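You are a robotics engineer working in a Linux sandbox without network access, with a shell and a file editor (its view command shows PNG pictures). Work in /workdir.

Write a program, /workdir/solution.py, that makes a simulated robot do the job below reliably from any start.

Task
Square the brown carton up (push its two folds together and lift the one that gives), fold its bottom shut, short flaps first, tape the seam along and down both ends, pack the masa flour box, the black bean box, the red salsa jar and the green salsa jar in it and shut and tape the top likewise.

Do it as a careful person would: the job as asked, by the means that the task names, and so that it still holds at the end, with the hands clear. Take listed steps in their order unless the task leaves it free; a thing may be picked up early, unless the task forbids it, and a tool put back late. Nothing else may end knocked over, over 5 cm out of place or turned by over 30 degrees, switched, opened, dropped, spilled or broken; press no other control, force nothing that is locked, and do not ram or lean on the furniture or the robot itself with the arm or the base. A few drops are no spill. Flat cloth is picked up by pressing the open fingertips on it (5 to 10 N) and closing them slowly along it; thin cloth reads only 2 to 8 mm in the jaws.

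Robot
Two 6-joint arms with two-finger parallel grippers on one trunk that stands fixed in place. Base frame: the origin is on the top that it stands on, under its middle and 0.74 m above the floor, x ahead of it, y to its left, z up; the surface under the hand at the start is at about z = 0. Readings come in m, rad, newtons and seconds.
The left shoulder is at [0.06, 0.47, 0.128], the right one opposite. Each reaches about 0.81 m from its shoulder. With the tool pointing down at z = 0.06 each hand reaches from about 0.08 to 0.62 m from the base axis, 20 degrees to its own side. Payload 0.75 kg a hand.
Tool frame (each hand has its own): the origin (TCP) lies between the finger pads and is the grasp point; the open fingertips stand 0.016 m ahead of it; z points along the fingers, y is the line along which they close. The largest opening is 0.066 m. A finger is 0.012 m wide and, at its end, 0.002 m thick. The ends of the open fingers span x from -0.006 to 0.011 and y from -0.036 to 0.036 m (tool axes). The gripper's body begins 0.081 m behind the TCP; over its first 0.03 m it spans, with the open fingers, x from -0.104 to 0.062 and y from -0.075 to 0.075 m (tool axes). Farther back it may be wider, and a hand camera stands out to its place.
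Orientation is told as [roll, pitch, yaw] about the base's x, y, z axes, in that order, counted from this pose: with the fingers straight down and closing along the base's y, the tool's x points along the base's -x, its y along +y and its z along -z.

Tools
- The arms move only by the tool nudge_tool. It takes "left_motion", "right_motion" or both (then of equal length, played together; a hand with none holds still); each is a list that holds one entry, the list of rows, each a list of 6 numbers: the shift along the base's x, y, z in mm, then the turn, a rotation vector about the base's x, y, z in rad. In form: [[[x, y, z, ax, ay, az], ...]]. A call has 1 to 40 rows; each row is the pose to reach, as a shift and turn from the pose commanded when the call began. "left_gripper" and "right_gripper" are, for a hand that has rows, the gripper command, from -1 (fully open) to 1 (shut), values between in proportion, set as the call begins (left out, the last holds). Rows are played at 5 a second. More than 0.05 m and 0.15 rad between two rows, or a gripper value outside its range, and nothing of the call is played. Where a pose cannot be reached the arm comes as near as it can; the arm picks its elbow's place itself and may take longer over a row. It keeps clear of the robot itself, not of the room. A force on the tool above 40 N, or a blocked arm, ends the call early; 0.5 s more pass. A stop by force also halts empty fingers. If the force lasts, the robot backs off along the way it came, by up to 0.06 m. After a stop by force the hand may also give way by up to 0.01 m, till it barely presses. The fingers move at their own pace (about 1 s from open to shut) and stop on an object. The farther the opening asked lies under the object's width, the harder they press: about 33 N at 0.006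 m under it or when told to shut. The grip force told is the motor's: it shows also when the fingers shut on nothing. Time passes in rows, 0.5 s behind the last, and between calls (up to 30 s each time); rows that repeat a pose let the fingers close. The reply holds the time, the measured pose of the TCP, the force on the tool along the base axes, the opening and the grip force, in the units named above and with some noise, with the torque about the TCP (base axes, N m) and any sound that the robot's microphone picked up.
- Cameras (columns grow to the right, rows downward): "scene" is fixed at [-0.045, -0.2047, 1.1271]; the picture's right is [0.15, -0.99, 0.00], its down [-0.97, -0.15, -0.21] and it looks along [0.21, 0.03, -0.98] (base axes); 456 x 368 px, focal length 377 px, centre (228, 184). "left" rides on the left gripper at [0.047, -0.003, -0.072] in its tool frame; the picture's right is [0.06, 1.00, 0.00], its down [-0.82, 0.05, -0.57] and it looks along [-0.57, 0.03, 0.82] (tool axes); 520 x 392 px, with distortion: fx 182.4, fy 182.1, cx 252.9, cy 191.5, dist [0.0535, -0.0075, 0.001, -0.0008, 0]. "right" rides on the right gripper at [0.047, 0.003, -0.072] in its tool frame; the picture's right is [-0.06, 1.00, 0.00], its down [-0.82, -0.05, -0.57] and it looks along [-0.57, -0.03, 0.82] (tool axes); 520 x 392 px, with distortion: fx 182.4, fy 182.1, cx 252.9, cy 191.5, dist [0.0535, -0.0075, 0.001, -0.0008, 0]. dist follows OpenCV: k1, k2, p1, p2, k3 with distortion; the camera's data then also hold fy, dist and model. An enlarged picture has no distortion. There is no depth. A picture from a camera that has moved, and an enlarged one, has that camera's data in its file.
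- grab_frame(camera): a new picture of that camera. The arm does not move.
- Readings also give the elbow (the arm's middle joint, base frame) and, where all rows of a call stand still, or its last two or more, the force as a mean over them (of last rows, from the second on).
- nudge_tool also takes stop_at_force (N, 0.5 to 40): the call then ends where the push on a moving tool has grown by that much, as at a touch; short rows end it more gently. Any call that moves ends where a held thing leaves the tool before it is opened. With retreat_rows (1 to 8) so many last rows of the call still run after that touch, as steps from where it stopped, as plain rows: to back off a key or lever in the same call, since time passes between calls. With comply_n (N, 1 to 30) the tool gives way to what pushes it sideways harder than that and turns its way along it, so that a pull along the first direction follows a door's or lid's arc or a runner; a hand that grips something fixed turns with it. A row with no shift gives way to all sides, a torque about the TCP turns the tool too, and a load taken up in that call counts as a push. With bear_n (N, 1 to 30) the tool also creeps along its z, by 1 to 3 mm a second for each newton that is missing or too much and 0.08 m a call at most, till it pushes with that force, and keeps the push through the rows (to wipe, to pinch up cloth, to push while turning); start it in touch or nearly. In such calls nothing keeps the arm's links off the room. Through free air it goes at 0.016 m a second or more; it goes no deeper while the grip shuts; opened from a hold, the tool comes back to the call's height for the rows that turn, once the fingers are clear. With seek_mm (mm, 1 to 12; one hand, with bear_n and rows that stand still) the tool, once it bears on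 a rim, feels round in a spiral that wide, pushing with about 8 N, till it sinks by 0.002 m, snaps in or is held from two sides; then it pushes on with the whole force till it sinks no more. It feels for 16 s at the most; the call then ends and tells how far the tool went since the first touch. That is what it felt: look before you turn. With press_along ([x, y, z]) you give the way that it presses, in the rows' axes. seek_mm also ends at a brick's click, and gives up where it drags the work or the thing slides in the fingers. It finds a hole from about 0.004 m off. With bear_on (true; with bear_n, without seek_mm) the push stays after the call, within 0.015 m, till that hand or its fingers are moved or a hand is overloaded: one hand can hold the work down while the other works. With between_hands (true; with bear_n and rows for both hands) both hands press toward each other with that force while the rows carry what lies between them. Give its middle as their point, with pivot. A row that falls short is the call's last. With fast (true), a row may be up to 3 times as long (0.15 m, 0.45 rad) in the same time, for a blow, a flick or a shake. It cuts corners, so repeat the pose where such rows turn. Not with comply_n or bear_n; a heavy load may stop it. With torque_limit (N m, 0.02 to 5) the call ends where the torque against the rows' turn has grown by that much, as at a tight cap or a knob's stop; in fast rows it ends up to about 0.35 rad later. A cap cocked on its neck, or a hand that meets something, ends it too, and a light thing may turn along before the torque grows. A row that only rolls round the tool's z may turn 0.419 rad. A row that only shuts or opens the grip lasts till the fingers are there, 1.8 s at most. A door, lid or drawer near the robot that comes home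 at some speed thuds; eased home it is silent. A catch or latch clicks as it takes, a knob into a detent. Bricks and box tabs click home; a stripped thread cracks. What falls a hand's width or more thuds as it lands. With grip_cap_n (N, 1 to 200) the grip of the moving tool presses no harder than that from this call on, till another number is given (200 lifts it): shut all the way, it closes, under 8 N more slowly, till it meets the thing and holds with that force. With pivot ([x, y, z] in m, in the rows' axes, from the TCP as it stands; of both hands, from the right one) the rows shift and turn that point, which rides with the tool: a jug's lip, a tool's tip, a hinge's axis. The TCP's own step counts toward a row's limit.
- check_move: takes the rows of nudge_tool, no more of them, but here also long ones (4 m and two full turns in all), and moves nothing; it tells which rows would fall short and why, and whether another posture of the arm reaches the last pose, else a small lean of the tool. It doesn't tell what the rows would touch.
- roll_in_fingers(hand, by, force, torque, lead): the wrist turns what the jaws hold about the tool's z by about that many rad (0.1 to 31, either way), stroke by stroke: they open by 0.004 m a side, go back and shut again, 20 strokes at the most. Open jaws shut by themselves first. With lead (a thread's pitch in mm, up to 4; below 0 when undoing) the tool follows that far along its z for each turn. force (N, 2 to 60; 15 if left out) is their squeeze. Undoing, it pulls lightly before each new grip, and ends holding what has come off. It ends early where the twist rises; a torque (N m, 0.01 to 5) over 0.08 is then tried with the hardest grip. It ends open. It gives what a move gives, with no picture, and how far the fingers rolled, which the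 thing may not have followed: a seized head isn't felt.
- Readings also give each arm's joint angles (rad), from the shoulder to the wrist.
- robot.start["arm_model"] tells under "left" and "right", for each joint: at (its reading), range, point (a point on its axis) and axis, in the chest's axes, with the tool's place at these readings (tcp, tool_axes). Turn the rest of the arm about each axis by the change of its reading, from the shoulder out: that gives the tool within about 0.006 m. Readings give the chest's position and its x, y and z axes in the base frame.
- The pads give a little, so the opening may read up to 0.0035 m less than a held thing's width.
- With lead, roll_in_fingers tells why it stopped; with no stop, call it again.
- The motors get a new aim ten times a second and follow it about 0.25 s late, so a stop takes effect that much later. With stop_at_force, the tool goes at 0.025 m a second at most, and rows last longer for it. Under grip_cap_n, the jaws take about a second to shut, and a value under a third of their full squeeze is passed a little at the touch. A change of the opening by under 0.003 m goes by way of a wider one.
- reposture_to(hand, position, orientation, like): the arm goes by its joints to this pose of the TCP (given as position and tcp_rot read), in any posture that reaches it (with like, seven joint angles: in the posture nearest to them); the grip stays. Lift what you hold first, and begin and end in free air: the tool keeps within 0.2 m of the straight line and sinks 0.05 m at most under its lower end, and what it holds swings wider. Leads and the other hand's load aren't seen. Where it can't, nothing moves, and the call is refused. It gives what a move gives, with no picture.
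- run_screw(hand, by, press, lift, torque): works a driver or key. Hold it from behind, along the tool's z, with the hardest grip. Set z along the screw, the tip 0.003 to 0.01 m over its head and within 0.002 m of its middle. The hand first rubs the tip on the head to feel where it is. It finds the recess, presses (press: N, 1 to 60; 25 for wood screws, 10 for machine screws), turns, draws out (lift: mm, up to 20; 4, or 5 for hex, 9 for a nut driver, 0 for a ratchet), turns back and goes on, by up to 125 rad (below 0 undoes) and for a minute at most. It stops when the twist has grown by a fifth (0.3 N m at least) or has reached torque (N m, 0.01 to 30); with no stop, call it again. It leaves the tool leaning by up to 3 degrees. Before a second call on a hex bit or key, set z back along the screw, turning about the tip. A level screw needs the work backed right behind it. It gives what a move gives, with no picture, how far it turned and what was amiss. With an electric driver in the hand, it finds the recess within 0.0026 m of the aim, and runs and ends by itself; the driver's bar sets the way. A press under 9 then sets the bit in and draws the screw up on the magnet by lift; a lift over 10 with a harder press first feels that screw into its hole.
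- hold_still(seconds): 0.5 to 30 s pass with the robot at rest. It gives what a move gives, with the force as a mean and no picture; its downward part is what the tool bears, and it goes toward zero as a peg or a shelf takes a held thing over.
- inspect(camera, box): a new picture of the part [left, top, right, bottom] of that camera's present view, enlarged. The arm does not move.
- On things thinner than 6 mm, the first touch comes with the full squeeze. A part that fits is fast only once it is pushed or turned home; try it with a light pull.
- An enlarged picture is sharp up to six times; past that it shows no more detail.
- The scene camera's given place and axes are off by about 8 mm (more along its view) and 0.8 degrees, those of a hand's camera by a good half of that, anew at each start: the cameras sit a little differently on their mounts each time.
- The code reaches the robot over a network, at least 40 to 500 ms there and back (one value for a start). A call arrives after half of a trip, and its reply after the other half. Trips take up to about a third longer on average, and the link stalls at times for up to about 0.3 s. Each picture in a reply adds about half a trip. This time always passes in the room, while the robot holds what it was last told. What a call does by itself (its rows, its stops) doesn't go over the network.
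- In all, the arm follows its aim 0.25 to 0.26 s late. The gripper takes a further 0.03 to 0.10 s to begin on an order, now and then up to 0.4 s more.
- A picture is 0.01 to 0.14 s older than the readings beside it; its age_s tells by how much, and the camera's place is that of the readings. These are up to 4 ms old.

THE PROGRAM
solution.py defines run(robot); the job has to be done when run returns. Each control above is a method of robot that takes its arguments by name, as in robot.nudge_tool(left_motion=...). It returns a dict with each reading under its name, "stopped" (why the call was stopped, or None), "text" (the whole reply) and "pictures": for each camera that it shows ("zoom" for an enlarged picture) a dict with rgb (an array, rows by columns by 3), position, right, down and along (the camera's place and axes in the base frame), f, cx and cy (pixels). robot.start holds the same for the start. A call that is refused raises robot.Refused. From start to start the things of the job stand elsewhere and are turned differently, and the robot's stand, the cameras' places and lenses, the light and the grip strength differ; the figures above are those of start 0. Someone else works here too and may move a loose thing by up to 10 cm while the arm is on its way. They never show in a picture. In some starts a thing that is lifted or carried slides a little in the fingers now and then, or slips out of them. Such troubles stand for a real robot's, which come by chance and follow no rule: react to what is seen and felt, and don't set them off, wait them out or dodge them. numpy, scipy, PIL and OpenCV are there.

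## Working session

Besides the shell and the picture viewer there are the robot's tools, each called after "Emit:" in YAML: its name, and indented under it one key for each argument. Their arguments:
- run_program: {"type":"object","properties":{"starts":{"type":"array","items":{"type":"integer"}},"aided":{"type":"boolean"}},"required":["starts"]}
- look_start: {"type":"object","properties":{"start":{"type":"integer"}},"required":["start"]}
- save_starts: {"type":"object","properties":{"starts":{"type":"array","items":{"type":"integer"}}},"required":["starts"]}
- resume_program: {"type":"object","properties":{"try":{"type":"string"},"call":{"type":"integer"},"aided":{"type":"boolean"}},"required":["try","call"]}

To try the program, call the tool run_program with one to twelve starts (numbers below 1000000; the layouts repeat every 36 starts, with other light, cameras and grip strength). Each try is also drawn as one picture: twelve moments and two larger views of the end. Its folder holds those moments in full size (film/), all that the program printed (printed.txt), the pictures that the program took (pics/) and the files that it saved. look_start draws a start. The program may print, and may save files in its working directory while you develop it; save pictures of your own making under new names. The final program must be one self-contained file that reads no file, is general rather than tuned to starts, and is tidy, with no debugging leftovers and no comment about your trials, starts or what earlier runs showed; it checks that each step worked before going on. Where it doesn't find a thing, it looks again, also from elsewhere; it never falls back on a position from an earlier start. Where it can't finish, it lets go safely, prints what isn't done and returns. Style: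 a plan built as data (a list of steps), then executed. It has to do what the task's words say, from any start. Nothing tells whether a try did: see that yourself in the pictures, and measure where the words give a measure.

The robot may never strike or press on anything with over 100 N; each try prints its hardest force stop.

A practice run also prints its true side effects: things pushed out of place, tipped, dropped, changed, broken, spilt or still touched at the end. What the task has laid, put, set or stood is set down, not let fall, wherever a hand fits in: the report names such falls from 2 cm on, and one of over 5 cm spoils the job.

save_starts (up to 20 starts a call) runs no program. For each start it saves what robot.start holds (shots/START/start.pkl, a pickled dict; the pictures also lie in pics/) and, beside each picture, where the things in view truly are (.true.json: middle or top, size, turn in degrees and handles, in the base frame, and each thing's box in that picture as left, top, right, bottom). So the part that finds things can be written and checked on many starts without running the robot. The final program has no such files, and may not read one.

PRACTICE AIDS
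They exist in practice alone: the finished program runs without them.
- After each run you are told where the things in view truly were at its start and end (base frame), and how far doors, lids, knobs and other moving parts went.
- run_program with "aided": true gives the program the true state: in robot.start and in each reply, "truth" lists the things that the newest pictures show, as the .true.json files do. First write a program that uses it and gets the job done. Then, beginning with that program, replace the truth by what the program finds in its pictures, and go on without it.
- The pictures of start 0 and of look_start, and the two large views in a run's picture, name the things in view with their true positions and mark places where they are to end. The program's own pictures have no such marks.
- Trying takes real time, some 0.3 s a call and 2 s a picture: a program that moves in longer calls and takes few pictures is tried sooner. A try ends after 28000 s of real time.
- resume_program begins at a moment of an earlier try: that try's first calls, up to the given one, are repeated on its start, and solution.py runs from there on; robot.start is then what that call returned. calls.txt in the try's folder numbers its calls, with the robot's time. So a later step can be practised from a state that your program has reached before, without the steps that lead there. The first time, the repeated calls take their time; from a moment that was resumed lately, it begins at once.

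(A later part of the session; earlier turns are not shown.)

```bash
cd /workdir && cat dev/calib.py dev/things.py
```

```text
# ---- Calibration on the leaflet ----

def sheet_map(camera, sheet, size, scale):
    """For each cell of a grid on the plane `sheet`, the pixel that shows it."""
    u, v = np.meshgrid(np.arange(size[0]), np.arange(size[1]))
    grid = np.stack([(u - size[0] / 2) / scale, (v - size[1] / 2) / scale, u * 0], -1)
    return camera.project(at(sheet, grid)).astype(np.float32)


def flatten_on(camera, px):
    return cv2.cvtColor(cv2.remap(camera.rgb, px[..., 0], px[..., 1], cv2.INTER_CUBIC), cv2.COLOR_RGB2GRAY)


def match_sheets(a, b):
    """The homography between two flattened views, with the matches that bear it out."""
    sift = cv2.SIFT_create(contrastThreshold=0.02)
    (ka, da), (kb, db) = (sift.detectAndCompute(cv2.normalize(g, None, 0, 255, cv2.NORM_MINMAX), None) for g in (a, b))
    if min(len(ka), len(kb)) < 10:
        return None
    pairs = [m for m, n in cv2.BFMatcher().knnMatch(da, db, k=2) if m.distance < 0.82 * n.distance]
    if len(pairs) < 10:
        return None
    pa, pb = np.float32([ka[m.queryIdx].pt for m in pairs]), np.float32([kb[m.trainIdx].pt for m in pairs])
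    H, good = cv2.findHomography(pa, pb, cv2.RANSAC, 3)
    if H is None or good.sum() < 10 or not 0.3 < np.linalg.det(H[:2, :2]) < 3:
        return None
    return H, pa[good[:, 0] > 0], pb[good[:, 0] > 0]


def sample(field, points):
    points = np.asarray(points, np.float32)
    return np.stack([map_coordinates(field[..., k], points.T[::-1], order=1) for k in range(field.shape[-1])], -1)


def triangulate(cameras, pixels):
    A, b = 0, 0
    for camera, px in zip(cameras, pixels):
        d = camera.rays(px)
        across = np.eye(3) - d[..., :, None] * d[..., None, :]
        A, b = A + across, b + across @ camera.T[:3, 3]
    return np.linalg.solve(A, b[..., None])[..., 0]


def sheet_pose(middle, normal):
    right = unit(np.cross(Z, normal))
    return pose(middle, np.column_stack([right, np.cross(-normal, right), -normal]))


def locate_sheet(scene, views, guess):
    """The leaflet's plane, from what the scene camera and the hand views see of it."""
    maps = [sheet_map(c, guess, (900, 640), 1000) for c in [scene] + views]
    flats = [flatten_on(c, m) for c, m in zip([scene] + views, maps)]
    middles, normals = [], []
    for view, px, flat in zip(views, maps[1:], flats[1:]):
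        found = match_sheets(flats[0], flat)
        if found and len(found[1]) >= 15:
            P = triangulate((scene, view), (sample(maps[0], found[1]), sample(px, found[2])))
            normal = np.linalg.svd(P - P.mean(0), full_matrices=False)[2][2]
            normals.append(normal * np.sign(normal[2]))
            middles.append(P)
    if not middles:
        return None
    return sheet_pose(np.percentile(np.vstack(middles), [3, 97], axis=0).mean(0), unit(np.median(normals, 0)))


def follow(model, image, marks, half, reach, least):
    """Which of the model's marks are found in the image within some reach, and where, to a fraction of a pixel."""
    ids, places, wide = [], [], half + reach
    image = np.pad(image, wide)
    for j, (u, v) in enumerate(marks):
        s = cv2.matchTemplate(image[v:v + 2 * wide + 1, u:u + 2 * wide + 1],
                              model[v - half:v + half + 1, u - half:u + half + 1], cv2.TM_CCOEFF_NORMED)
        b, a = np.unravel_index(s.argmax(), s.shape)
        if s.max() > least and 0 < min(a, b) and max(a, b) < 2 * reach:
            da, db = ((p[0] - p[2]) / 2 / (p[0] - 2 * p[1] + p[2] - 1e-9) for p in (s[b, a - 1:a + 2], s[b - 1:b + 2, a]))
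            ids.append(j)
            places.append((u + a - reach + da, v + b - reach + db))
    return ids, np.float32(places)


def track_sheet(scene, views, sheet):
    """Marks of the leaflet: their scene pixels and, for each view, which of them it shows and where."""
    def smooth(camera, px):
        return cv2.GaussianBlur(flatten_on(camera, px).astype(np.float32), (0, 0), 1.8)

    size = (700, 540)
    base = sheet_map(scene, sheet, size, 1300)
    model = smooth(scene, base)
    marks = cv2.goodFeaturesToTrack(model[50:-50, 50:-50], 170, 0.03, 17)[:, 0].astype(int) + 50
    seen = []
    for view in views:
        px = sheet_map(view, sheet, size, 1300)
        for half, reach, least in ((26, 80, 0.7), (20, 14, 0.8), (16, 5, 0.87)):
            ids, places = follow(model, smooth(view, px), marks, half, reach, least)
            H, good = cv2.findHomography(np.float32(marks[ids]), places, cv2.RANSAC, 2 + reach / 20) if len(ids) >= 15 else (None, None)
            if H is None or good.sum() < 15:
                seen.append(None)
                break
            good = good[:, 0] > 0
            found = np.array(ids)[good], sample(px, places[good])
            px = cv2.warpPerspective(px, H, size, flags=cv2.INTER_LINEAR | cv2.WARP_INVERSE_MAP, borderValue=(-9, -9))
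        else:
            seen.append(found)
    return base[marks[:, 1], marks[:, 0]], seen


def adjust(rig, scene, shots, sheet):
    """Fits the joints' zero errors and the cameras' mounts to the views of the leaflet."""
    marks, seen = track_sheet(scene, [view for _, _, view in shots], sheet)
    rays = scene.local_rays(marks)
    used = [(arm, fk(arm.side, raw), raw, view) + s for (arm, raw, view), s in zip(shots, seen) if s]
    spread = np.r_[[0.008] * 3, [0.01] * 3, 1, 1, 1, np.tile(np.r_[[0.03] * 6, [0.003] * 3, [0.005] * 3], 2)]
    first = {'left': 9, 'right': 21}

    def places(x):
        S, L = scene.T @ twist(x[:6]), sheet @ twist(vec(0, 0, x[6], x[7], x[8], 0))
        d = rays @ S[:3, :3].T
        return S[:3, 3] + d * ((L[:3, 3] - S[:3, 3]) @ L[:3, 2] / (d @ L[:3, 2]))[:, None]

    def misfit(x):
        P, out = places(x), []
        for arm, told, raw, view, ids, px in used:
            k, mount = first[arm.side], rig.mounts[arm.side]
            T = fk(arm.side, raw + x[k:k + 6]) @ mount @ twist(x[k + 6:k + 12]) @ inv(told @ mount) @ view.told
            out.append(((view.project(P[ids], T) - px) * 182 / view.K[0, 0] * 4 / np.sqrt(len(ids))).ravel())
        return np.concatenate(out + [x / spread * 0.08])

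    if min(sum(u[0] is arm for u in used) for arm in rig.arms.values()) < 4:
        raise Trouble('the leaflet was not seen well enough to calibrate on')
    fit = least_squares(misfit, np.zeros(33), loss='soft_l1', f_scale=0.2, x_scale=spread.clip(0, 0.03), max_nfev=25)
    if np.median(abs(fit.fun)) > 0.2:
        raise Trouble('the views of the leaflet do not agree')
    rig.scene.T = rig.scene.T @ twist(fit.x[:6])
    for side, k in first.items():
        arm = rig.arms[side]
        arm.offset, arm.lens = fit.x[k:k + 6], twist(fit.x[k + 6:k + 12])
        arm.goal = arm.goal + arm.offset
    times = np.bincount(np.concatenate([u[4] for u in used]), minlength=len(marks))
    return places(fit.x)[times >= 3]


# Where the hand stands, how it is rolled about its line of sight, and how far that line lies off the camera's axis.
VIEWS = {
    'right': [((0.24, -0.30, 0.30), 0.0, -0.35), ((0.24, -0.42, 0.17), 0.5, 0.40), ((0.30, -0.20, 0.24), -0.4, 0.40),
              ((0.32, -0.09, 0.16), 0.5, 0.35), ((0.20, -0.10, 0.17), -0.5, -0.30), ((0.19, -0.22, 0.15), 0.1, 0.30),
              ((0.20, -0.38, 0.26), -0.3, -0.25)],
    'left': [((0.30, 0.18, 0.24), 0.0, -0.30), ((0.28, 0.02, 0.17), 0.4, -0.30), ((0.17, 0.12, 0.16), -0.4, -0.35),
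             ((0.34, 0.26, 0.18), 0.5, -0.35), ((0.33, 0.10, 0.16), 0.0, 0.35), ((0.26, -0.06, 0.19), -0.5, 0.30),
             ((0.25, 0.01, 0.27), 0.5, 0.35)]}


def sighting(sight, roll, off):
    """Tool axes for which a line of sight lies this far above the middle of the hand camera's picture."""
    return aim(sight, rot(unit(sight), roll) @ -Z) @ ry(0.607 - off)


def calibrate(job):
    """Learns the true poses of the hands and the cameras by looking at the leaflet from many postures."""
    sheet, shots = sheet_pose(vec(0.54, -0.28, 0.13), unit(vec(-2, 0, 1))), []
    job.boxes['leaflet'] = (pose((0.68, -0.28, 0.04), ry(0.55)), vec(0.23, 0.31, 0.3, 0))
    job.boxes['unseen things'] = (pose((0.3, -0.15, 0)), vec(0.4, 0.45, 0.078, 0))
    job.rest()
    scene = job.look('scene', at(sheet, corners(0, vec(0.32, 0.22, 0.04))))
    for arm in (job.right, job.left):
        for i, (point, roll, off) in enumerate(VIEWS[arm.side]):
            q = ik(arm.side, pose(point, sighting(sheet[:3, 3] - point - 0.06 * Z, roll, off)))
            if margin(q) > 0.08:
                job.travel(arm, q)
                shots.append((arm, arm.raw, job.look(arm.side, at(sheet, corners(0, vec(0.27, 0.19, 0))))))
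            if arm is job.right and i in (2, 6):
                found = locate_sheet(scene, [view for _, _, view in shots], sheet)
                sheet = sheet if found is None else found
        job.rest()
    marks = adjust(job, job.look('scene', at(sheet, corners(0, vec(0.24, 0.18, 0)))), shots, sheet)
    normal = np.linalg.svd(marks - marks.mean(0))[2][2]
    sheet = sheet_pose(marks.mean(0), normal * np.sign(normal[2]))
    across = at(inv(sheet), marks)[:, 0]
    sheet = sheet @ pose(((across.min() + across.max()) / 2, (0.133 - sheet[2, 3]) / sheet[2, 1], 0.03))
    job.boxes['leaflet'] = (sheet, vec(0.215, 0.16, 0.03, 0))
    job.pieces['leaflet'] = np.array([at(sheet, corners((x, y, -0.03), vec(0.07, 0.08, 0))) for x in (-0.14, 0, 0.14) for y in (-0.08, 0.08)])


# ---- The things ----

MASA, BEANS, RED_JAR, GREEN_JAR = 'masa flour box', 'black bean box', 'red salsa jar', 'green salsa jar'
JARS = (RED_JAR, GREEN_JAR)
GOODS = {MASA: ('yellow', vec(0.085, 0.045, 0.075)), BEANS: ('blue', vec(0.07, 0.04, 0.065)),
         RED_JAR: ('gold', vec(0.054, 0.054, 0.072)), GREEN_JAR: ('gold', vec(0.054, 0.054, 0.072))}
LOOKALIKES = {'card': ('leaflet', 'gun'), 'red or orange': ('leaflet',), 'yellow': JARS, 'gold': (MASA, *JARS), 'blue': ()}

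# The carton's frame lies amid its walls, with x along the seam. For each upper flap: the way it folds, how far its
# crease lies from the middle and above it, and its half width.
FLAPS = {'near': (X, 0.105, 0.047, 0.075), 'far': (-X, 0.105, 0.047, 0.075),
         'right': (Y, 0.075, 0.051, 0.105), 'left': (-Y, 0.075, 0.051, 0.105)}
CARD, FLAP, TOP = 0.0035, 0.075, 0.054
ON_FLAPS, ON_BOTTOM = 0.126, 0.0525
BLANK = block((-0.126, -0.181, 0), (0.126, 0.181, 0.01))[None]

# The gun's frame lies amid its roller, with x away from the handle, y toward the roll, and z up when it lies.
HANDLE, ROLL = block((-0.291, 0.026, -0.017), (-0.156, 0.048, 0.016)), vec(-0.103, 0.062, 0)
GUN = np.array([np.resize(HANDLE, (32, 3)), disc(*ROLL[:2], 0.053, -0.024, 0.024)])
GUN_BALLS = np.array([(0, 0, 0.018, 0.014), (0, 0, -0.018, 0.014), (-0.04, 0.02, 0, 0.035)]
                     + [(x, 0.037, 0, 0.02) for x in (-0.215, -0.245, -0.275)]
                     + [(*(ROLL + 0.026 * heading(a)), 0.032) for a in np.arange(6) * np.pi / 3])


def shape_of(name):
    """The shape of one of the goods at (x, y, turn); of a jar, only the lid."""
    size = GOODS[name][1]
    piece = disc(0, 0, 0.0258, size[2] - 0.01, size[2]) if name in JARS else block(size * (-0.5, -0.5, 0), size * (0.5, 0.5, 1))
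    return lambda x: at(flat(x), piece[None])


def blank_shape(x):
    return at(flat(x), BLANK)


def gun_shape(x):
    """The lying gun, by the place of its roll."""
    return at(flat(x, 0.03), GUN - ROLL)


def tube_shape(x):
    """The carton as it lies on a long wall at (x, y, turn), with its short walls raised by an angle."""
    up = 2 * 0.075 * vec(0, -np.cos(x[3]), np.sin(x[3]))
    folds = np.array([0.105 * Y, 0.105 * Y + up, up - 0.105 * Y, -0.105 * Y]) + CARD * Z
    pieces = [[p + end * half * X + out * np.cross(unit(b - a), X) for p in (a, b) for end in (-1, 1) for out in (0, CARD)]
              for a, b, half in zip(folds, np.roll(folds, -1, 0), (0.122, 0.126, 0.122, 0.126))]
    return at(flat(x), pieces)


def on_flap(name, angle, radius, out=0.0):
    """A point in the carton's frame, this far along a flap that is folded in by some degrees, and this far outside it."""
    d, half, height, _ = FLAPS[name]
    c, s = np.cos(rad(angle)), np.sin(rad(angle))
    return height * Z - half * d + radius * (c * Z + s * d) + out * (s * Z - c * d)


def carton_shape(x, level):
    """The standing carton at (x, y, turn) with its middle at this level; then its shear and its upper flaps' angles."""
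    pieces = []
    for (name, (d, half, height, width)), angle in zip(FLAPS.items(), x[4:]):
        ends = [side * np.cross(Z, d) for side in (-1, 1)]
        pieces.append([end * (width + CARD) + z * Z - (half + out) * d for end in ends for z in (-level, height) for out in (0, CARD)])
        pieces.append([end * width + on_flap(name, angle, r, out) for end in ends for r in (0, FLAP) for out in (0, CARD)])
    if level == ON_BOTTOM:
        pieces.append(block((-0.105, -0.075, -level), (0.105, 0.075, -0.045)))
    return at(flat(x, level), np.array(pieces) @ np.array([[1, 0, 0], [x[3], 1, 0], [0, 0, 1]]))


SPOT = vec(0.235, 0.0, rad(20))
REST = {'left': vec(-0.55, -0.55, 1.95, 0, 1.55, 0), 'right': vec(0.35, -0.75, 2.1, 0, 1.6, 0)}
# Places from which a hand looks down on the table.
STATIONS = (('left', vec(0.27, 0.08, 0.3)), ('right', vec(0.27, -0.3, 0.3)), ('left', vec(0.42, 0.45, 0.3)),
            ('left', vec(0.17, 0.12, 0.26)), ('right', vec(0.2, -0.15, 0.26)), ('right', vec(0.35, -0.15, 0.3)))


class Job(Rig):
    """The robot together with what it knows of the things on the table."""

    def __init__(self, robot):
        super().__init__(robot)
        self.places, self.pieces, self.packed = {}, {}, []
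        self.blank = self.tube = self.carton = self.flaps = self.gun_home = self.gun_grip = None

    def note(self, name, place, pieces, box, size):
        self.places[name], self.pieces[name], self.boxes[name] = place, pieces, (box, vec(*size))

    def forget(self, name):
        self.pieces.pop(name, None)
        self.boxes.pop(name, None)

    def sight(self, views, colour, without=()):
        return Sight(views, colour, [self.pieces[n] for n in LOOKALIKES[colour] if n in self.pieces and n not in without])

    def rest(self):
        for arm in sorted(self.arms.values(), key=lambda arm: -arm.T[2, 3]):
            self.travel(arm, REST[arm.side])

    def watch(self, arm, target):
        """Takes a free hand to where its camera looks down on a place from the arm's own side."""
        eye = vec(*target[:2], 0.35) + 0.25 * unit((SHOULDER[arm.side] - target) * (1, 1, 0))
        R = sighting(target - eye, 0, 0.4)
        self.travel(arm, pose(eye - R @ self.mounts[arm.side][:3, 3], R), gap=OPEN)

    def search(self, what, near, find):
        """Gathers views, from the stations nearest to a place first, until `find` is content with them."""
        region = corners((0.22, -0.1, 0.03), vec(0.26, 0.45, 0.03))
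        views = [self.look('scene', np.vstack([region, corners(near, 0.1)]))]
        for side, p in sorted(STATIONS, key=lambda station: np.linalg.norm(station[1] - near)):
            self.travel(self.arms[side], pose(p, DOWN), gap=OPEN)
            views.append(self.look(side, corners(p * (1, 1, 0), vec(0.3, 0.6, 0))))
            self.travel(self.arms[side], REST[side])
            if find(views):
                return
        raise Trouble('%s could not be found' % what)

    # The goods

    def note_good(self, name, x):
        size = GOODS[name][1]
        box = (0, 0, size[2] / 2 - 0.022, 0.027) if name in JARS else (*size / 2, 0)
        self.note(name, flat(x), shape_of(name)(x), flat(x, size[2] / 2), box)

    def in_carton(self, x):
        return bool(self.packed) and (abs(at(inv(self.carton), (x[0], x[1], 0))[:2]) < (0.105, 0.075)).all()

    def find_goods(self, views):
        """Finds all goods that are not packed yet; False if one is missing."""
        for names in ((BEANS,), (MASA,), JARS):
            names = [name for name in names if name not in self.packed]
            if not names:
                continue
            (colour, size), shape = GOODS[names[0]], shape_of(names[0])
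            sight, found = self.sight(views, colour, JARS), []
            for x in sight.search(shape, size[2], size[0], [0] if names[0] in JARS else np.arange(6) * np.pi / 6):
                if sight.match(shape(x)) > 0.6 and not self.in_carton(x) and all(np.hypot(*(x - y)[:2]) > 0.04 for y in found):
                    found.append(x)
            if len(found) < len(names):
                return False
            reds = Sight(views, 'red')
            found = sorted(found[:len(names)], key=lambda x: -sum(
                (m.clip(0) * view.outline(disc(x[0], x[1], 0.027, 0, 0.06)[None])).sum() for view, m in zip(views, reds.maps)))
            for name, x in zip(names, found):
                self.note_good(name, x)
        return True

    def survey_goods(self, near):
        self.search('one of the goods', near, self.find_goods)

    def see_good(self, arm, name):
        """Measures one of the goods from the hand above it; False if it is not where it was."""
        (colour, size), shape, place = GOODS[name], shape_of(name), self.places[name]
        view = self.look(arm.side, corners(at(place, size[2] * Z), vec(0.07, 0.07, 0)))
        for views in ([view], [view, None]):
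            sight = self.sight([v or self.look('scene', corners(place[:3, 3], 0.1)) for v in views], colour, [name])
            x = sight.fit(shape, ground(place), (0.008, 0.008, 0.15))
            if sight.match(shape(x)) > 0.8 and apart(flat(x), place)[0] < 0.03:
                self.note_good(name, x)
                return True
        return False

    # The gun

    def find_gun(self, views):
        sight = self.sight(views, 'red or orange')
        for x in sight.search(gun_shape, 0.054, 0.09, np.arange(18) * np.pi / 9):
            if sight.match(gun_shape(x)) > 0.6 and sight.match(gun_shape(x)[:1]) > 0.4:
                G = flat(x, 0.03) @ pose(-ROLL)
                self.note('gun', G, gun_shape(x), G @ pose((-0.14, 0.055, 0)), (0.153, 0.062, 0.029, 0))
                return True
        return False

    # The carton

    def carton_views(self, pieces, watchers):
        """Views of the carton from the scene camera and both hands, of which these go to watch it first."""
        points = pieces.reshape(-1, 3)
        middle = (points.min(0) + points.max(0)) / 2
        for arm in sorted(watchers, key=lambda arm: -arm.T[2, 3]):
            self.watch(arm, middle)
        around = points + 0.045 * np.sign(points - middle)
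        return [self.look(name, around) for name in ('scene', *(arm.side for arm in watchers))]

    def find_blank(self, views):
        sight = self.sight(views, 'card')
        for x in sight.search(blank_shape, 0.01, 0.2, np.arange(-4, 4) * np.pi / 8)[:1]:
            if sight.match(blank_shape(x)) > 0.75:
                self.blank = vec(x[0], x[1], wrap(2 * x[2]) / 2)
                self.note('carton', flat(self.blank), blank_shape(x), flat(x), (0.126, 0.181, 0.011, 0))
                return True
        return False

    def note_tube(self, x):
        self.tube = vec(*x)
        lean = 0.075 * np.cos(x[3])
        self.note('carton', flat(x), tube_shape(x), flat(x) @ pose((0, -lean, 0)), (0.126, 0.108 + abs(lean), 0.007 + 0.15 * np.sin(x[3]), 0))

    def find_tube(self, views, guess):
        sight = self.sight(views, 'card')
        x = max((sight.fit(tube_shape, guess + (0, dy, 0, 0), (0.015, 0.015, 0.1, 0.15)) for dy in (0, -0.05)),
                key=lambda x: sight.score(tube_shape(x)))
        if sight.match(tube_shape(x)) < 0.75 or not rad(55) < x[3] < rad(125):
            return False
        self.note_tube(x)
        return True

    def note_carton(self, place, flaps):
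        """The standing carton's frame, and its upper flaps' angles in the order of FLAPS."""
        self.carton, self.flaps = place, dict(zip(FLAPS, flaps))
        pieces = carton_shape((*ground(place), 0, *flaps), place[2, 3])
        own = at(inv(place), pieces.reshape(-1, 3))
        self.note('carton', place, pieces, place @ pose((own.max(0) + own.min(0)) / 2), (*np.ptp(own, axis=0) / 2, 0))

    def see_carton(self, watchers=None):
        """Measures the standing carton and its upper flaps, beginning with what is expected of them."""
        level, start = self.carton[2, 3], vec(*ground(self.carton), 0, *self.flaps.values())
        sight = self.sight(self.carton_views(self.pieces['carton'], self.arms.values() if watchers is None else watchers), 'card')
        for reach in (0.015, 0.05):
            x = start.copy()
            x[:3] = sight.fit(lambda y: carton_shape((*y, *x[3:]), level), x[:3], (reach, reach, 6 * reach))
            x = sight.fit(lambda y: carton_shape(y, level), x, (0.005, 0.005, 0.03, 0.04, 15, 15, 15, 15), vec(0, 0, 0, 1, 1, 1, 1, 1) * 0.3)
            if sight.match(carton_shape(x, level)) > 0.8:
                return self.note_carton(flat(x, level), x[4:])
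        raise Trouble('the carton does not stand as it should')
```

```bash
cd /workdir && cat dev/steps.py dev/plan.py dev/dbg.py
```

```text
# ---- Hand poses at the work ----

def slant(d, dip):
    """Tool axes with the fingers along the level direction d, dipped by some degrees, and closing level."""
    c, s = np.cos(rad(dip)), np.sin(rad(dip))
    return aim(c * d - s * Z, -s * d - c * Z)


def tips(p, R):
    """The tool pose that has p midway between the fingertips."""
    return pose(p - R @ vec(0.0035, 0, 0.017), R)


def finger(p, R, d, gap=OPEN):
    """The tool pose that has the tip of the finger on the side of d at p."""
    return tips(p - R[:, 1] * np.sign(R[:, 1] @ d) * (gap / 2 + 0.001), R)


def on_wall(p, R, d):
    """The tool pose whose fingertips touch a wall at p with their leading corners, coming along d."""
    return tips(p - d * 0.005 * abs(R[:, 0] @ d), R)


def clamp(job, middle, axis, half, turns, force=0.0):
    """Poses of both hands that hold the carton between them along an axis that points to the left."""
    pair = []
    for arm, d, R in zip((job.left, job.right), (-axis, axis), turns):
        pair.append(arm.pressing(on_wall(middle - d * half, R, d), force * d))
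    return pair


# ---- Clearing the table and packing ----

PARKS = [SHOULDER['left'] * (1, 1, 0) + 0.38 * heading(a) for a in (0.46, 0.2, -0.06, -0.32)]
# Where each of the goods goes in the carton, and the side that the hand camera is on then.
SEATS = {MASA: (-0.05, -0.021, -X), BEANS: (0.052, -0.019, -X), RED_JAR: (-0.044, 0.039, Y), GREEN_JAR: (0.044, 0.039, Y)}


def best_grip(job, arm, name, depths, tilts):
    """The grip on one of the goods, as a tool pose in its frame, that leaves the most room; and that room."""
    space, place, options = job.space(arm, (name, 'table')), job.places[name], [(-1, None)]
    for turn in np.arange(0, 2 * np.pi, np.pi / 12 if name in JARS else np.pi):
        for depth in depths:
            for tilt in tilts:
                grip = pose((0, 0, GOODS[name][1][2] - depth), rz(turn) @ DOWN @ ry(-tilt))
                joints = [ik(arm.side, shift(place @ grip, up * Z)) for up in (0, 0.075)]
                if min(margin(q) for q in joints) > 0.12 and min(q[2] for q in joints) > 0.4:
                    room = min(0.008, *(space.gaps(q).min() for q in joints))
                    options.append((room - 0.012 * tilt - 0.2 * (depths[0] - depth) - 0.001 * abs(joints[0][5]), grip))
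    return max(options, key=lambda option: option[0])


def pick(job, arm, name, depths, tilts):
    """Looks at one of the goods from above and grips it; returns the grip."""
    size = GOODS[name][1]
    for _ in range(3):
        before, grip = job.places[name], best_grip(job, arm, name, depths, tilts)[1]
        if grip is None:
            raise Trouble('the %s is out of reach' % name)
        job.travel(arm, shift(before @ grip, 0.075 * Z), before @ grip, gap=OPEN)
        if not job.see_good(arm, name):
            raise Trouble('the %s is no longer where it was' % name)
        if name in JARS:
            job.places[name][:3, :3] = before[:3, :3]
        if apart(job.places[name], before)[0] < 0.012:
            break
    hold = job.places[name] @ grip
    job.move(arm, shift(hold, 0.045 * Z))
    job.settle(arm)
    job.move(arm, hold, speed=0.08)
    if arm.T[2, 3] - hold[2, 3] > 0.008:
        raise Trouble('the fingers came down on something by the %s' % name)
    job.grip(arm, 0)
    check_held(arm, name)
    job.forget(name)
    hull = [(x * (size[0] / 2 - 0.024), 0, z, 0.03) for x in (-1, 1) for z in (0.026, size[2] - 0.022)]
    arm.load = np.array([(*at(inv(grip), ball[:3]), ball[3]) for ball in hull])
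    arm.burden = vec(0, 0, 0.03, 0.2)
    return grip


def check_held(arm, name):
    if abs(arm.gap + 0.002 - GOODS[name][1][1]) > 0.007:
        raise Trouble('the %s is not between the fingers' % name)


def release(job, arm, gap):
    arm.load, arm.burden = None, np.zeros(4)
    job.grip(arm, gap)


def carry(job, arm, name, to):
    """Sets one of the goods down elsewhere, carrying it low."""
    grip = pick(job, arm, name, (0.02, 0.004), (0, 0.25, 0.5))
    place = pose(to, rz(bearing(to - SHOULDER[arm.side]) - bearing(-grip[:3, 0])))
    job.move(arm, shift(arm.aimed, 0.02 * Z), speed=0.08)
    job.travel(arm, shift(place @ grip, 0.02 * Z), place @ grip)
    check_held(arm, name)
    job.move(arm, place @ grip, speed=0.05)
    release(job, arm, OPEN)
    job.note_good(name, ground(place))
    job.move(arm, shift(place @ grip, 0.075 * Z))
    if not job.see_good(arm, name):
        raise Trouble('the %s does not stand where it was put' % name)


def survey(job):
    """Finds the goods, the tape gun and the flat carton."""
    job.search('one of the things', vec(0.27, -0.1, 0), lambda views: len(views) > 2 and
               job.find_goods(views) and job.find_gun(views) and job.find_blank(views))
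    job.gun_home = job.places['gun']
    del job.boxes['unseen things']


def clear_table(job):
    """Parks the goods at the left; the right hand first passes over what the left one cannot reach."""
    def room(p, but=None):
        return min(np.linalg.norm(job.places[name][:3, 3] - p) for name in GOODS if name != but)

    def rating(arm, name):
        return best_grip(job, arm, name, (0.02, 0.004), (0, 0.25, 0.5))[0]

    for _ in range(2 * len(GOODS)):
        waiting = [name for name in GOODS if job.places[name][0, 3] < 0.3 or job.places[name][1, 3] < 0.31]
        if not waiting:
            return
        job.travel(job.right, REST['right'])
        name = max(waiting, key=lambda name: rating(job.left, name) + 0.03 * job.places[name][1, 3])
        if rating(job.left, name) < -0.02:
            name = max(waiting, key=lambda name: rating(job.right, name))
            job.travel(job.left, REST['left'])
            between = [vec(x, y, 0) for x in (0.22, 0.17, 0.27) for y in (0.02, 0.06, -0.02)]
            carry(job, job.right, name, max(between, key=lambda p: min(room(p, name), 0.13)))
            job.travel(job.right, REST['right'])
        carry(job, job.left, name, max(PARKS, key=lambda p: min(room(p, name), 0.085)))
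    raise Trouble('the table could not be cleared')


def pack(job, name):
    """Lowers one of the goods into its seat in the carton, and looks that it stands there."""
    arm, (x, y, side), (colour, size) = job.left, SEATS[name], GOODS[name]
    job.watch(job.right, job.carton[:3, 3])
    grip = pick(job, arm, name, (0.002,), (0,))
    C = job.carton
    seat = pose(at(C, (x, y, size[2] - 0.047)), C[:3, :3] @ aim(-Z, side))
    way = [pose(at(C, (0.6 * x, 0.1, 0.195)), rot(C[:3, 0], rad(-15)) @ seat[:3, :3]),
           shift(seat, 0.105 * Z + 0.02 * C[:3, 1]), shift(seat, 0.08 * Z)]
    job.move(arm, shift(arm.aimed, 0.1 * Z), speed=0.1)
    job.travel(arm, *way, seat)
    job.move(arm, *way[1:], speed=0.1)
    job.settle(arm)
    check_held(arm, name)
    job.move(arm, seat, speed=0.06)
    if arm.T[2, 3] - seat[2, 3] > 0.025:
        job.move(arm, *way[::-1], speed=0.1)
        raise Trouble('the %s does not go down into the carton' % name)
    release(job, arm, size[1] + 0.005)
    job.packed.append(name)
    job.move(arm, *way[::-1])


# ---- Making up the carton ----

BLANK_SPOT = vec(0.225, 0.01, 0)


def slide_path(job, start, goal):
    """Places (x, y, turn) through which the flat carton can slide without meeting anything."""
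    posts = [(0, 0, 0.058)] + [(*at(job.places['gun'], ball[:3])[:2], ball[3] + 0.004) for ball in GUN_BALLS]
    sheet = job.boxes['leaflet'][0]
    posts += [(*at(sheet, (x, 0.133 / -sheet[2, 1], -0.03))[:2], 0.02) for x in np.linspace(-0.21, 0.21, 8)]
    posts, weights = np.array(posts), np.r_[30, [8] * len(GUN_BALLS), [30] * 8]
    n = int(np.linalg.norm((goal - start) * (1, 1, 0.25)) / 0.025) + 2

    def misfit(x):
        way = np.vstack([start, x.reshape(-1, 3), goal])
        out = [np.diff(way, axis=0) * (1, 1, 0.25), np.diff(way, 2, axis=0) * (1, 1, 0.25)]
        for place in way[1:-1]:
            d = abs(at(inv(flat(place)), posts * (1, 1, 0)))[:, :2] - (0.126, 0.181)
            out.append((np.linalg.norm(d.clip(0), axis=1) + d.max(1).clip(None, 0) - posts[:, 2]).clip(None, 0) * weights)
        return np.concatenate([part.ravel() for part in out])

    t = np.linspace(0, 1, n + 1)[1:-1, None]
    first = start + (goal - start) * t ** (0.4, 1.3, 1)
    return np.vstack([start, least_squares(misfit, first.ravel(), max_nfev=40).x.reshape(-1, 3), goal])


def slide_to_middle(job):
    """Presses the right fingertips on the flat carton and draws it in front of the robot, looking after each stretch."""
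    arm = job.right
    for _ in range(7):
        if not job.find_blank(job.carton_views(job.pieces['carton'], [job.left] if job.blank[1] < -0.15 else job.arms.values())):
            job.search('the flat carton', job.places['carton'][:3, 3], job.find_blank)
        if (abs(job.blank - BLANK_SPOT) < (0.015, 0.03, 0.15)).all():
            return
        way = slide_path(job, job.blank, BLANK_SPOT)[:10]
        touch = tips(vec(0, np.interp(job.blank[1], (-0.3, -0.1), (0.09, 0)), 0.0105), aim(-Z, -Y))
        poses = [flat(x) @ touch for x in way]
        job.travel(job.left, REST['left'])
        job.travel(arm, shift(poses[0], 0.04 * Z), *poses, gap=OPEN)
        job.move(arm, shift(poses[0], 0.01 * Z), arm.pressing(poses[0], -8 * Z), speed=0.06)
        job.move(arm, *[arm.pressing(T, -8 * Z + 3 * unit(T[:3, 3] - S[:3, 3])) for S, T in zip(poses, poses[1:])], speed=0.07)
        job.move(arm, shift(arm.T, 0.05 * Z), speed=0.08)
        job.blank = way[-1]
        job.note('carton', flat(way[-1]), blank_shape(way[-1]), flat(way[-1]), (0.126, 0.181, 0.011, 0))
        job.travel(arm, REST['right'])
    raise Trouble('the flat carton did not slide into place')


def square_up(job):
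    """Pushes the two folds together with a fingertip each, lifts the right one, and bends the creases past square."""
    left, right = job.left, job.right
    for low_left, low_right in ((0.003, 0.009), (0.002, 0.0075), (0.004, 0.0105), (0.003, 0.009)):
        B = flat(job.blank)
        f, s = B[:3, 0], B[:3, 1]
        turns = [aim(d * np.cos(rad(dip)) - Z * np.sin(rad(dip)), -f) for d, dip in ((-s, 45), (s, 60))]
        errors = np.zeros(2)

        def at_left(y, z):
            return finger(at(B, (0, y, z + errors[0])), turns[0], s, 0.012)

        def at_right(y, z):
            return finger(at(B, (0, y, z + errors[1])), turns[1], -s)

        def on_arc(angle, radius):
            return at_right(-0.03 - radius * np.cos(rad(angle)), 0.0037 + radius * np.sin(rad(angle)))

        def outside(z):
            return at_left(0.195, z), at_right(-0.195, z)

        job.travel_both([outside(0.04), outside(0)], (0.012, OPEN))
        job.move_both(outside(0.008), speed=0.08)
        job.settle(left, right)
        job.move_both(outside(-0.006), speed=0.03)
        errors += [arm.T[2, 3] - T[2, 3] for arm, T in zip((left, right), outside(0.0007))]
        job.move_both(outside(0.008), (at_left(0.19, low_left), at_right(-0.19, low_right)), speed=0.03)
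        job.settle(left, right, within=0.0007, tries=3)
        job.move_both((at_left(0.176, low_left), at_right(-0.175, low_right)), speed=0.03)
        arc = [on_arc(*a) for a in ((8, 0.145), (14, 0.145), (20, 0.145), (26, 0.145), (35, 0.145), (45, 0.145), (60, 0.143),
                                    (70, 0.14), (80, 0.134), (88, 0.12), (93, 0.113))]
        job.move(right, *arc, speed=0.05)
        guess = vec(*at(B, 0.075 * Y)[:2], job.blank[2], np.pi / 2)
        if job.find_tube(job.carton_views(tube_shape(guess), []) + [job.look(side, tube_shape(guess)) for side in SIDES], guess):
            break
        job.move(right, *arc[::-1], at_right(-0.18, 0.009), speed=0.06)
        job.move_both(outside(0.012), outside(0.06), speed=0.06)
        slide_to_middle(job)
    else:
        raise Trouble('the fold does not give')
    job.move(left, shift(left.aimed, 0.12 * s + 0.015 * Z))
    beyond = [shift(on_arc(a, 0.15 - 0.036 / np.sin(rad(a))), -0.003 * s) for a in (105, 115, 125)]
    job.move(right, *beyond, speed=0.05)
    job.move(right, *beyond[1::-1], on_arc(90, 0.14), on_arc(70, 0.17), on_arc(50, 0.19), speed=0.08)
    job.note_tube(guess - (0, 0.03, 0, 0.12))


def stand_up(job):
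    """Holds the tube by its short walls and stands it on its top flaps."""
    if not job.find_tube(job.carton_views(job.pieces['carton'], job.arms.values()), job.tube):
        raise Trouble('the carton is not open')
    T, angle = flat(job.tube), job.tube[3]
    middle, yaw = at(T, CARD * Z + 0.075 * vec(0, -np.cos(angle), np.sin(angle))), job.tube[2] + np.pi / 2
    spot, across = vec(*SPOT[:2], ON_FLAPS), rad(80)

    def held(p, yaw, roll, half=0.106, force=6):
        u = heading(yaw)
        return clamp(job, p, u, half, [rot(u, rad(roll)) @ aim(d, -Z) for d in (-u, u)], force)

    way = [held(middle + 0.02 * Z, yaw, 0, 0.145, 0), held(middle, yaw, 0, 0.13, 0), held(middle, yaw, 0),
           held(middle + 0.085 * Z, yaw, 0), *[held(spot + 0.045 * Z, across, roll) for roll in (30, 60, 90)],
           held(spot, across, 90), held(spot, across, 90, 0.145, 0)]
    job.travel_both(way)
    job.move_both(way[1])
    job.settle(job.left, job.right)
    job.move_both(way[2], speed=0.04)
    job.move_both(*way[3:-2], speed=0.1)
    job.move_both(*way[-2:], speed=0.05)
    job.note_carton(pose(spot, rz(across)), (0, 0, 0, 0))
    job.see_carton()


def crease_short_flaps(job):
    """Folds the short flaps right in once, from both sides, so that they stay half shut."""
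    C = job.carton

    def pushed(angle, dip):
        return [C @ tips(on_flap(name, angle, 0.05, 0.005), slant(FLAPS[name][0], dip)) for name in ('far', 'near')]

    way = [pushed(-40, 25)] + [pushed(angle, 35 + 0.2 * angle) for angle in np.linspace(-10, 105, 9)]
    job.travel_both([[shift(T, -0.02 * T[:3, 2]) for T in way[0]]] + way)
    job.move_both(*way, speed=0.08)
    job.move_both(*way[::-1])
    job.note_carton(C, (50, 50, 0, 0))


def turn_to_spot(job):
    """Holds the standing carton by its short walls and turns its seam away from the robot."""
    start, goal = ground(job.carton), SPOT

    def held(t, up=0.0, half=0.106, force=6):
        x = start + (goal - start) * t
        u = heading(x[2])
        turns = [rz(rad(35) * t) @ rot(u, np.pi / 2) @ aim(d, -Z) for d in (-u, u)]
        return clamp(job, vec(x[0], x[1], ON_FLAPS + up), u, half, turns, force)

    way = [held(0, 0, 0.135, 0), held(0), *[held(t, 0.012) for t in np.linspace(0, 1, 7)], held(1), held(1, 0, 0.13, 0)]
    job.move_both(way[0])
    job.move_both(way[1], speed=0.04)
    job.move_both(*way[2:-2], speed=0.1)
    job.move_both(*way[-2:], speed=0.05)
    job.note_carton(flat(SPOT, ON_FLAPS), job.flaps.values())
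    job.see_carton()


# ---- The plan ----

PLAN = [
    ('calibrate the arms and cameras', calibrate),
    ('find the things', survey),
    ('clear the table', clear_table),
    ('slide the carton to the middle', slide_to_middle),
    ('square the carton up', square_up),
    ('stand the carton on its top', stand_up),
    ('crease the short bottom flaps', crease_short_flaps),
    ('turn the carton', turn_to_spot),
]


import pickle, os, time, signal, traceback
np.set_printoptions(precision=4, suppress=True, linewidth=170)


def watchdog(wall=900, cpu=200):
    def bark(*a):
        raise SystemExit('watchdog')
    signal.signal(signal.SIGALRM, bark); signal.alarm(wall)
    signal.signal(signal.SIGPROF, bark); signal.setitimer(signal.ITIMER_PROF, cpu)
watchdog()

TRUTH, COUNT, LOG = {}, [0], []
_call = Rig.call
def _logged(self, name, **args):
    COUNT[0] += 1
    r = _call(self, name, **args)
    for t in r.get('truth') or []:
        TRUTH[t['name'].replace('brown carton ', '')] = dict(t, n=COUNT[0])
    if name != 'nudge_tool' and 'heard' in r.get('text', ''): print('   !!', COUNT[0], name, [l for l in r['text'].split('\n') if 'heard' in l])
    if name == 'nudge_tool':
        odd = [l for l in r['text'].split('\n') if not l.startswith(('left_', 'right_', 'chest', 'clock')) and 'joints allow' not in l and 'stops so far' not in l]
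        if odd or r['stopped']:
            print('   !!', COUNT[0], odd)
        LOG.append({a.side: (a.goal.copy(), a.q, a.lean.copy(), 0, a.force) for a in self.arms.values() if a.side + '_motion' in args})
    return r
Rig.call = _logged

def flatten(o):
    if isinstance(o, Arm): return ('@arm', o.side)
    if isinstance(o, Rig): return ('@rig',)
    if type(o).__module__ == Rig.__module__ and hasattr(o, '__dict__') and not callable(o):
        return ('@obj', type(o).__name__, {k: flatten(v) for k, v in o.__dict__.items()})
    if isinstance(o, dict): return {k: flatten(v) for k, v in o.items()}
    if isinstance(o, list): return [flatten(v) for v in o]
    return o

def inflate(o, rig):
    if isinstance(o, tuple) and o and isinstance(o[0], str):
        if o[0] == '@arm': return rig.arms[o[1]]
        if o[0] == '@rig': return rig
        if o[0] == '@obj':
            x = globals()[o[1]].__new__(globals()[o[1]]); x.__dict__.update(inflate(o[2], rig)); return x
    if isinstance(o, dict): return {k: inflate(v, rig) for k, v in o.items()}
    if isinstance(o, list): return [inflate(v, rig) for v in o]
    return o

def save(rig, name=None, extra=None):
    d = dict(arms={s: a.__dict__ for s, a in rig.arms.items()}, n=COUNT[0], truth=TRUTH, extra=flatten(extra),
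             rig=flatten({k: v for k, v in rig.__dict__.items() if k not in ('robot', 'arms', 'left', 'right')}))
    pickle.dump(d, open('ck%d.pkl' % COUNT[0], 'wb'))
    pickle.dump(LOG, open('log.pkl', 'wb'))
    print('## saved', name or '', 'call', COUNT[0])

def begin(robot, run=None, n=None):
    for t in robot.start.get('truth') or []:
        TRUTH[t['name'].replace('brown carton ', '')] = t
    if run is None:
        return Rig(robot), None
    import glob
    d = pickle.load(open(glob.glob('/workdir/runs/%03d_*/ck%d.pkl' % (run, n))[0], 'rb'))
    rig = Rig.__new__(Rig); rig.robot = robot; rig.arms = {}
    for s in SIDES:
        rig.arms[s] = Arm.__new__(Arm); rig.arms[s].__dict__.update(dict(load=None, trim=np.zeros(6), burden=np.zeros(4), anchored=False), **d['arms'][s])
    rig.left, rig.right = rig.arms['left'], rig.arms['right']
    rig.boxes = dict(FIXTURES)
    rig.__dict__.update(inflate(d['rig'], rig)); COUNT[0] = d['n']
    TRUTH.update({**d['truth'], **TRUTH})
    return rig, inflate(d['extra'], rig)

def show(a, tag=''):
    M, C = a.T, a.aimed
    print(f'[{COUNT[0]}] {tag} {a.side} p', M[:3, 3], 'err', np.round((M[:3, 3] - C[:3, 3]) * 1000, 1), np.round(np.degrees(rotvec(M[:3, :3] @ C[:3, :3].T)), 1), 'F', a.force, 'gap', a.gap, a.squeeze)

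def cube(c, r):
    return np.asarray(c) + np.array([[i, j, k] for i in (-1, 1) for j in (-1, 1) for k in (-1, 1)]) * r

def peek(rig, c, r=0.15, cam='scene', tag=''):
    p = rig.look(cam, cube(c, r))
    n = COUNT[0]
    print(f'[{n}] {tag}', ' '.join('%s=%.0f' % (k.replace(' flap', '').replace(' bottom', 'B').replace(' top', 'T').replace(' wall', 'W'), t['now']) for k, t in sorted(TRUTH.items()) if 'now' in t and t.get('n') == n and abs(t['now']) > 1.5),
          [(k, t.get('centre') or t.get('top'), t.get('yaw'), t.get('tilt')) for k, t in TRUTH.items() if k in ('brown carton',) and t.get('n') == n])
    return p


_play = Rig.play
QUIET = set()
def _checked(self, joints, gaps=None, **options):
    for a, js in joints.items():
        sp = self.space(a)
        o = self.other(a)
        worst = np.full(len(sp.names) + 1, 9.0)
        for i, q in enumerate(js):
            if o in joints: sp.other = balls(o.side, joints[o][min(i, len(joints[o]) - 1)], o.load)
            worst = np.minimum(worst, sp.gaps(q))
            if os.environ.get('V'): print('      ', a.side[0], np.round(fk(a.side, q)[:3, 3], 3), np.round(q, 2), {n: round(w * 1000) for n, w in zip(sp.names + ['arm'], sp.gaps(q)) if w < 0.005 and n not in QUIET})
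        bad = {n: round(w * 1000) for n, w in zip(sp.names + ['arm'], worst) if w < (0.005 if n != 'table' else -0.003) and n not in QUIET}
        if bad: print('   ~~', COUNT[0] + 1, a.side, bad)
    return _play(self, joints, gaps, **options)
Rig.play = _checked
DRY = 'dry' in os.getcwd()
```

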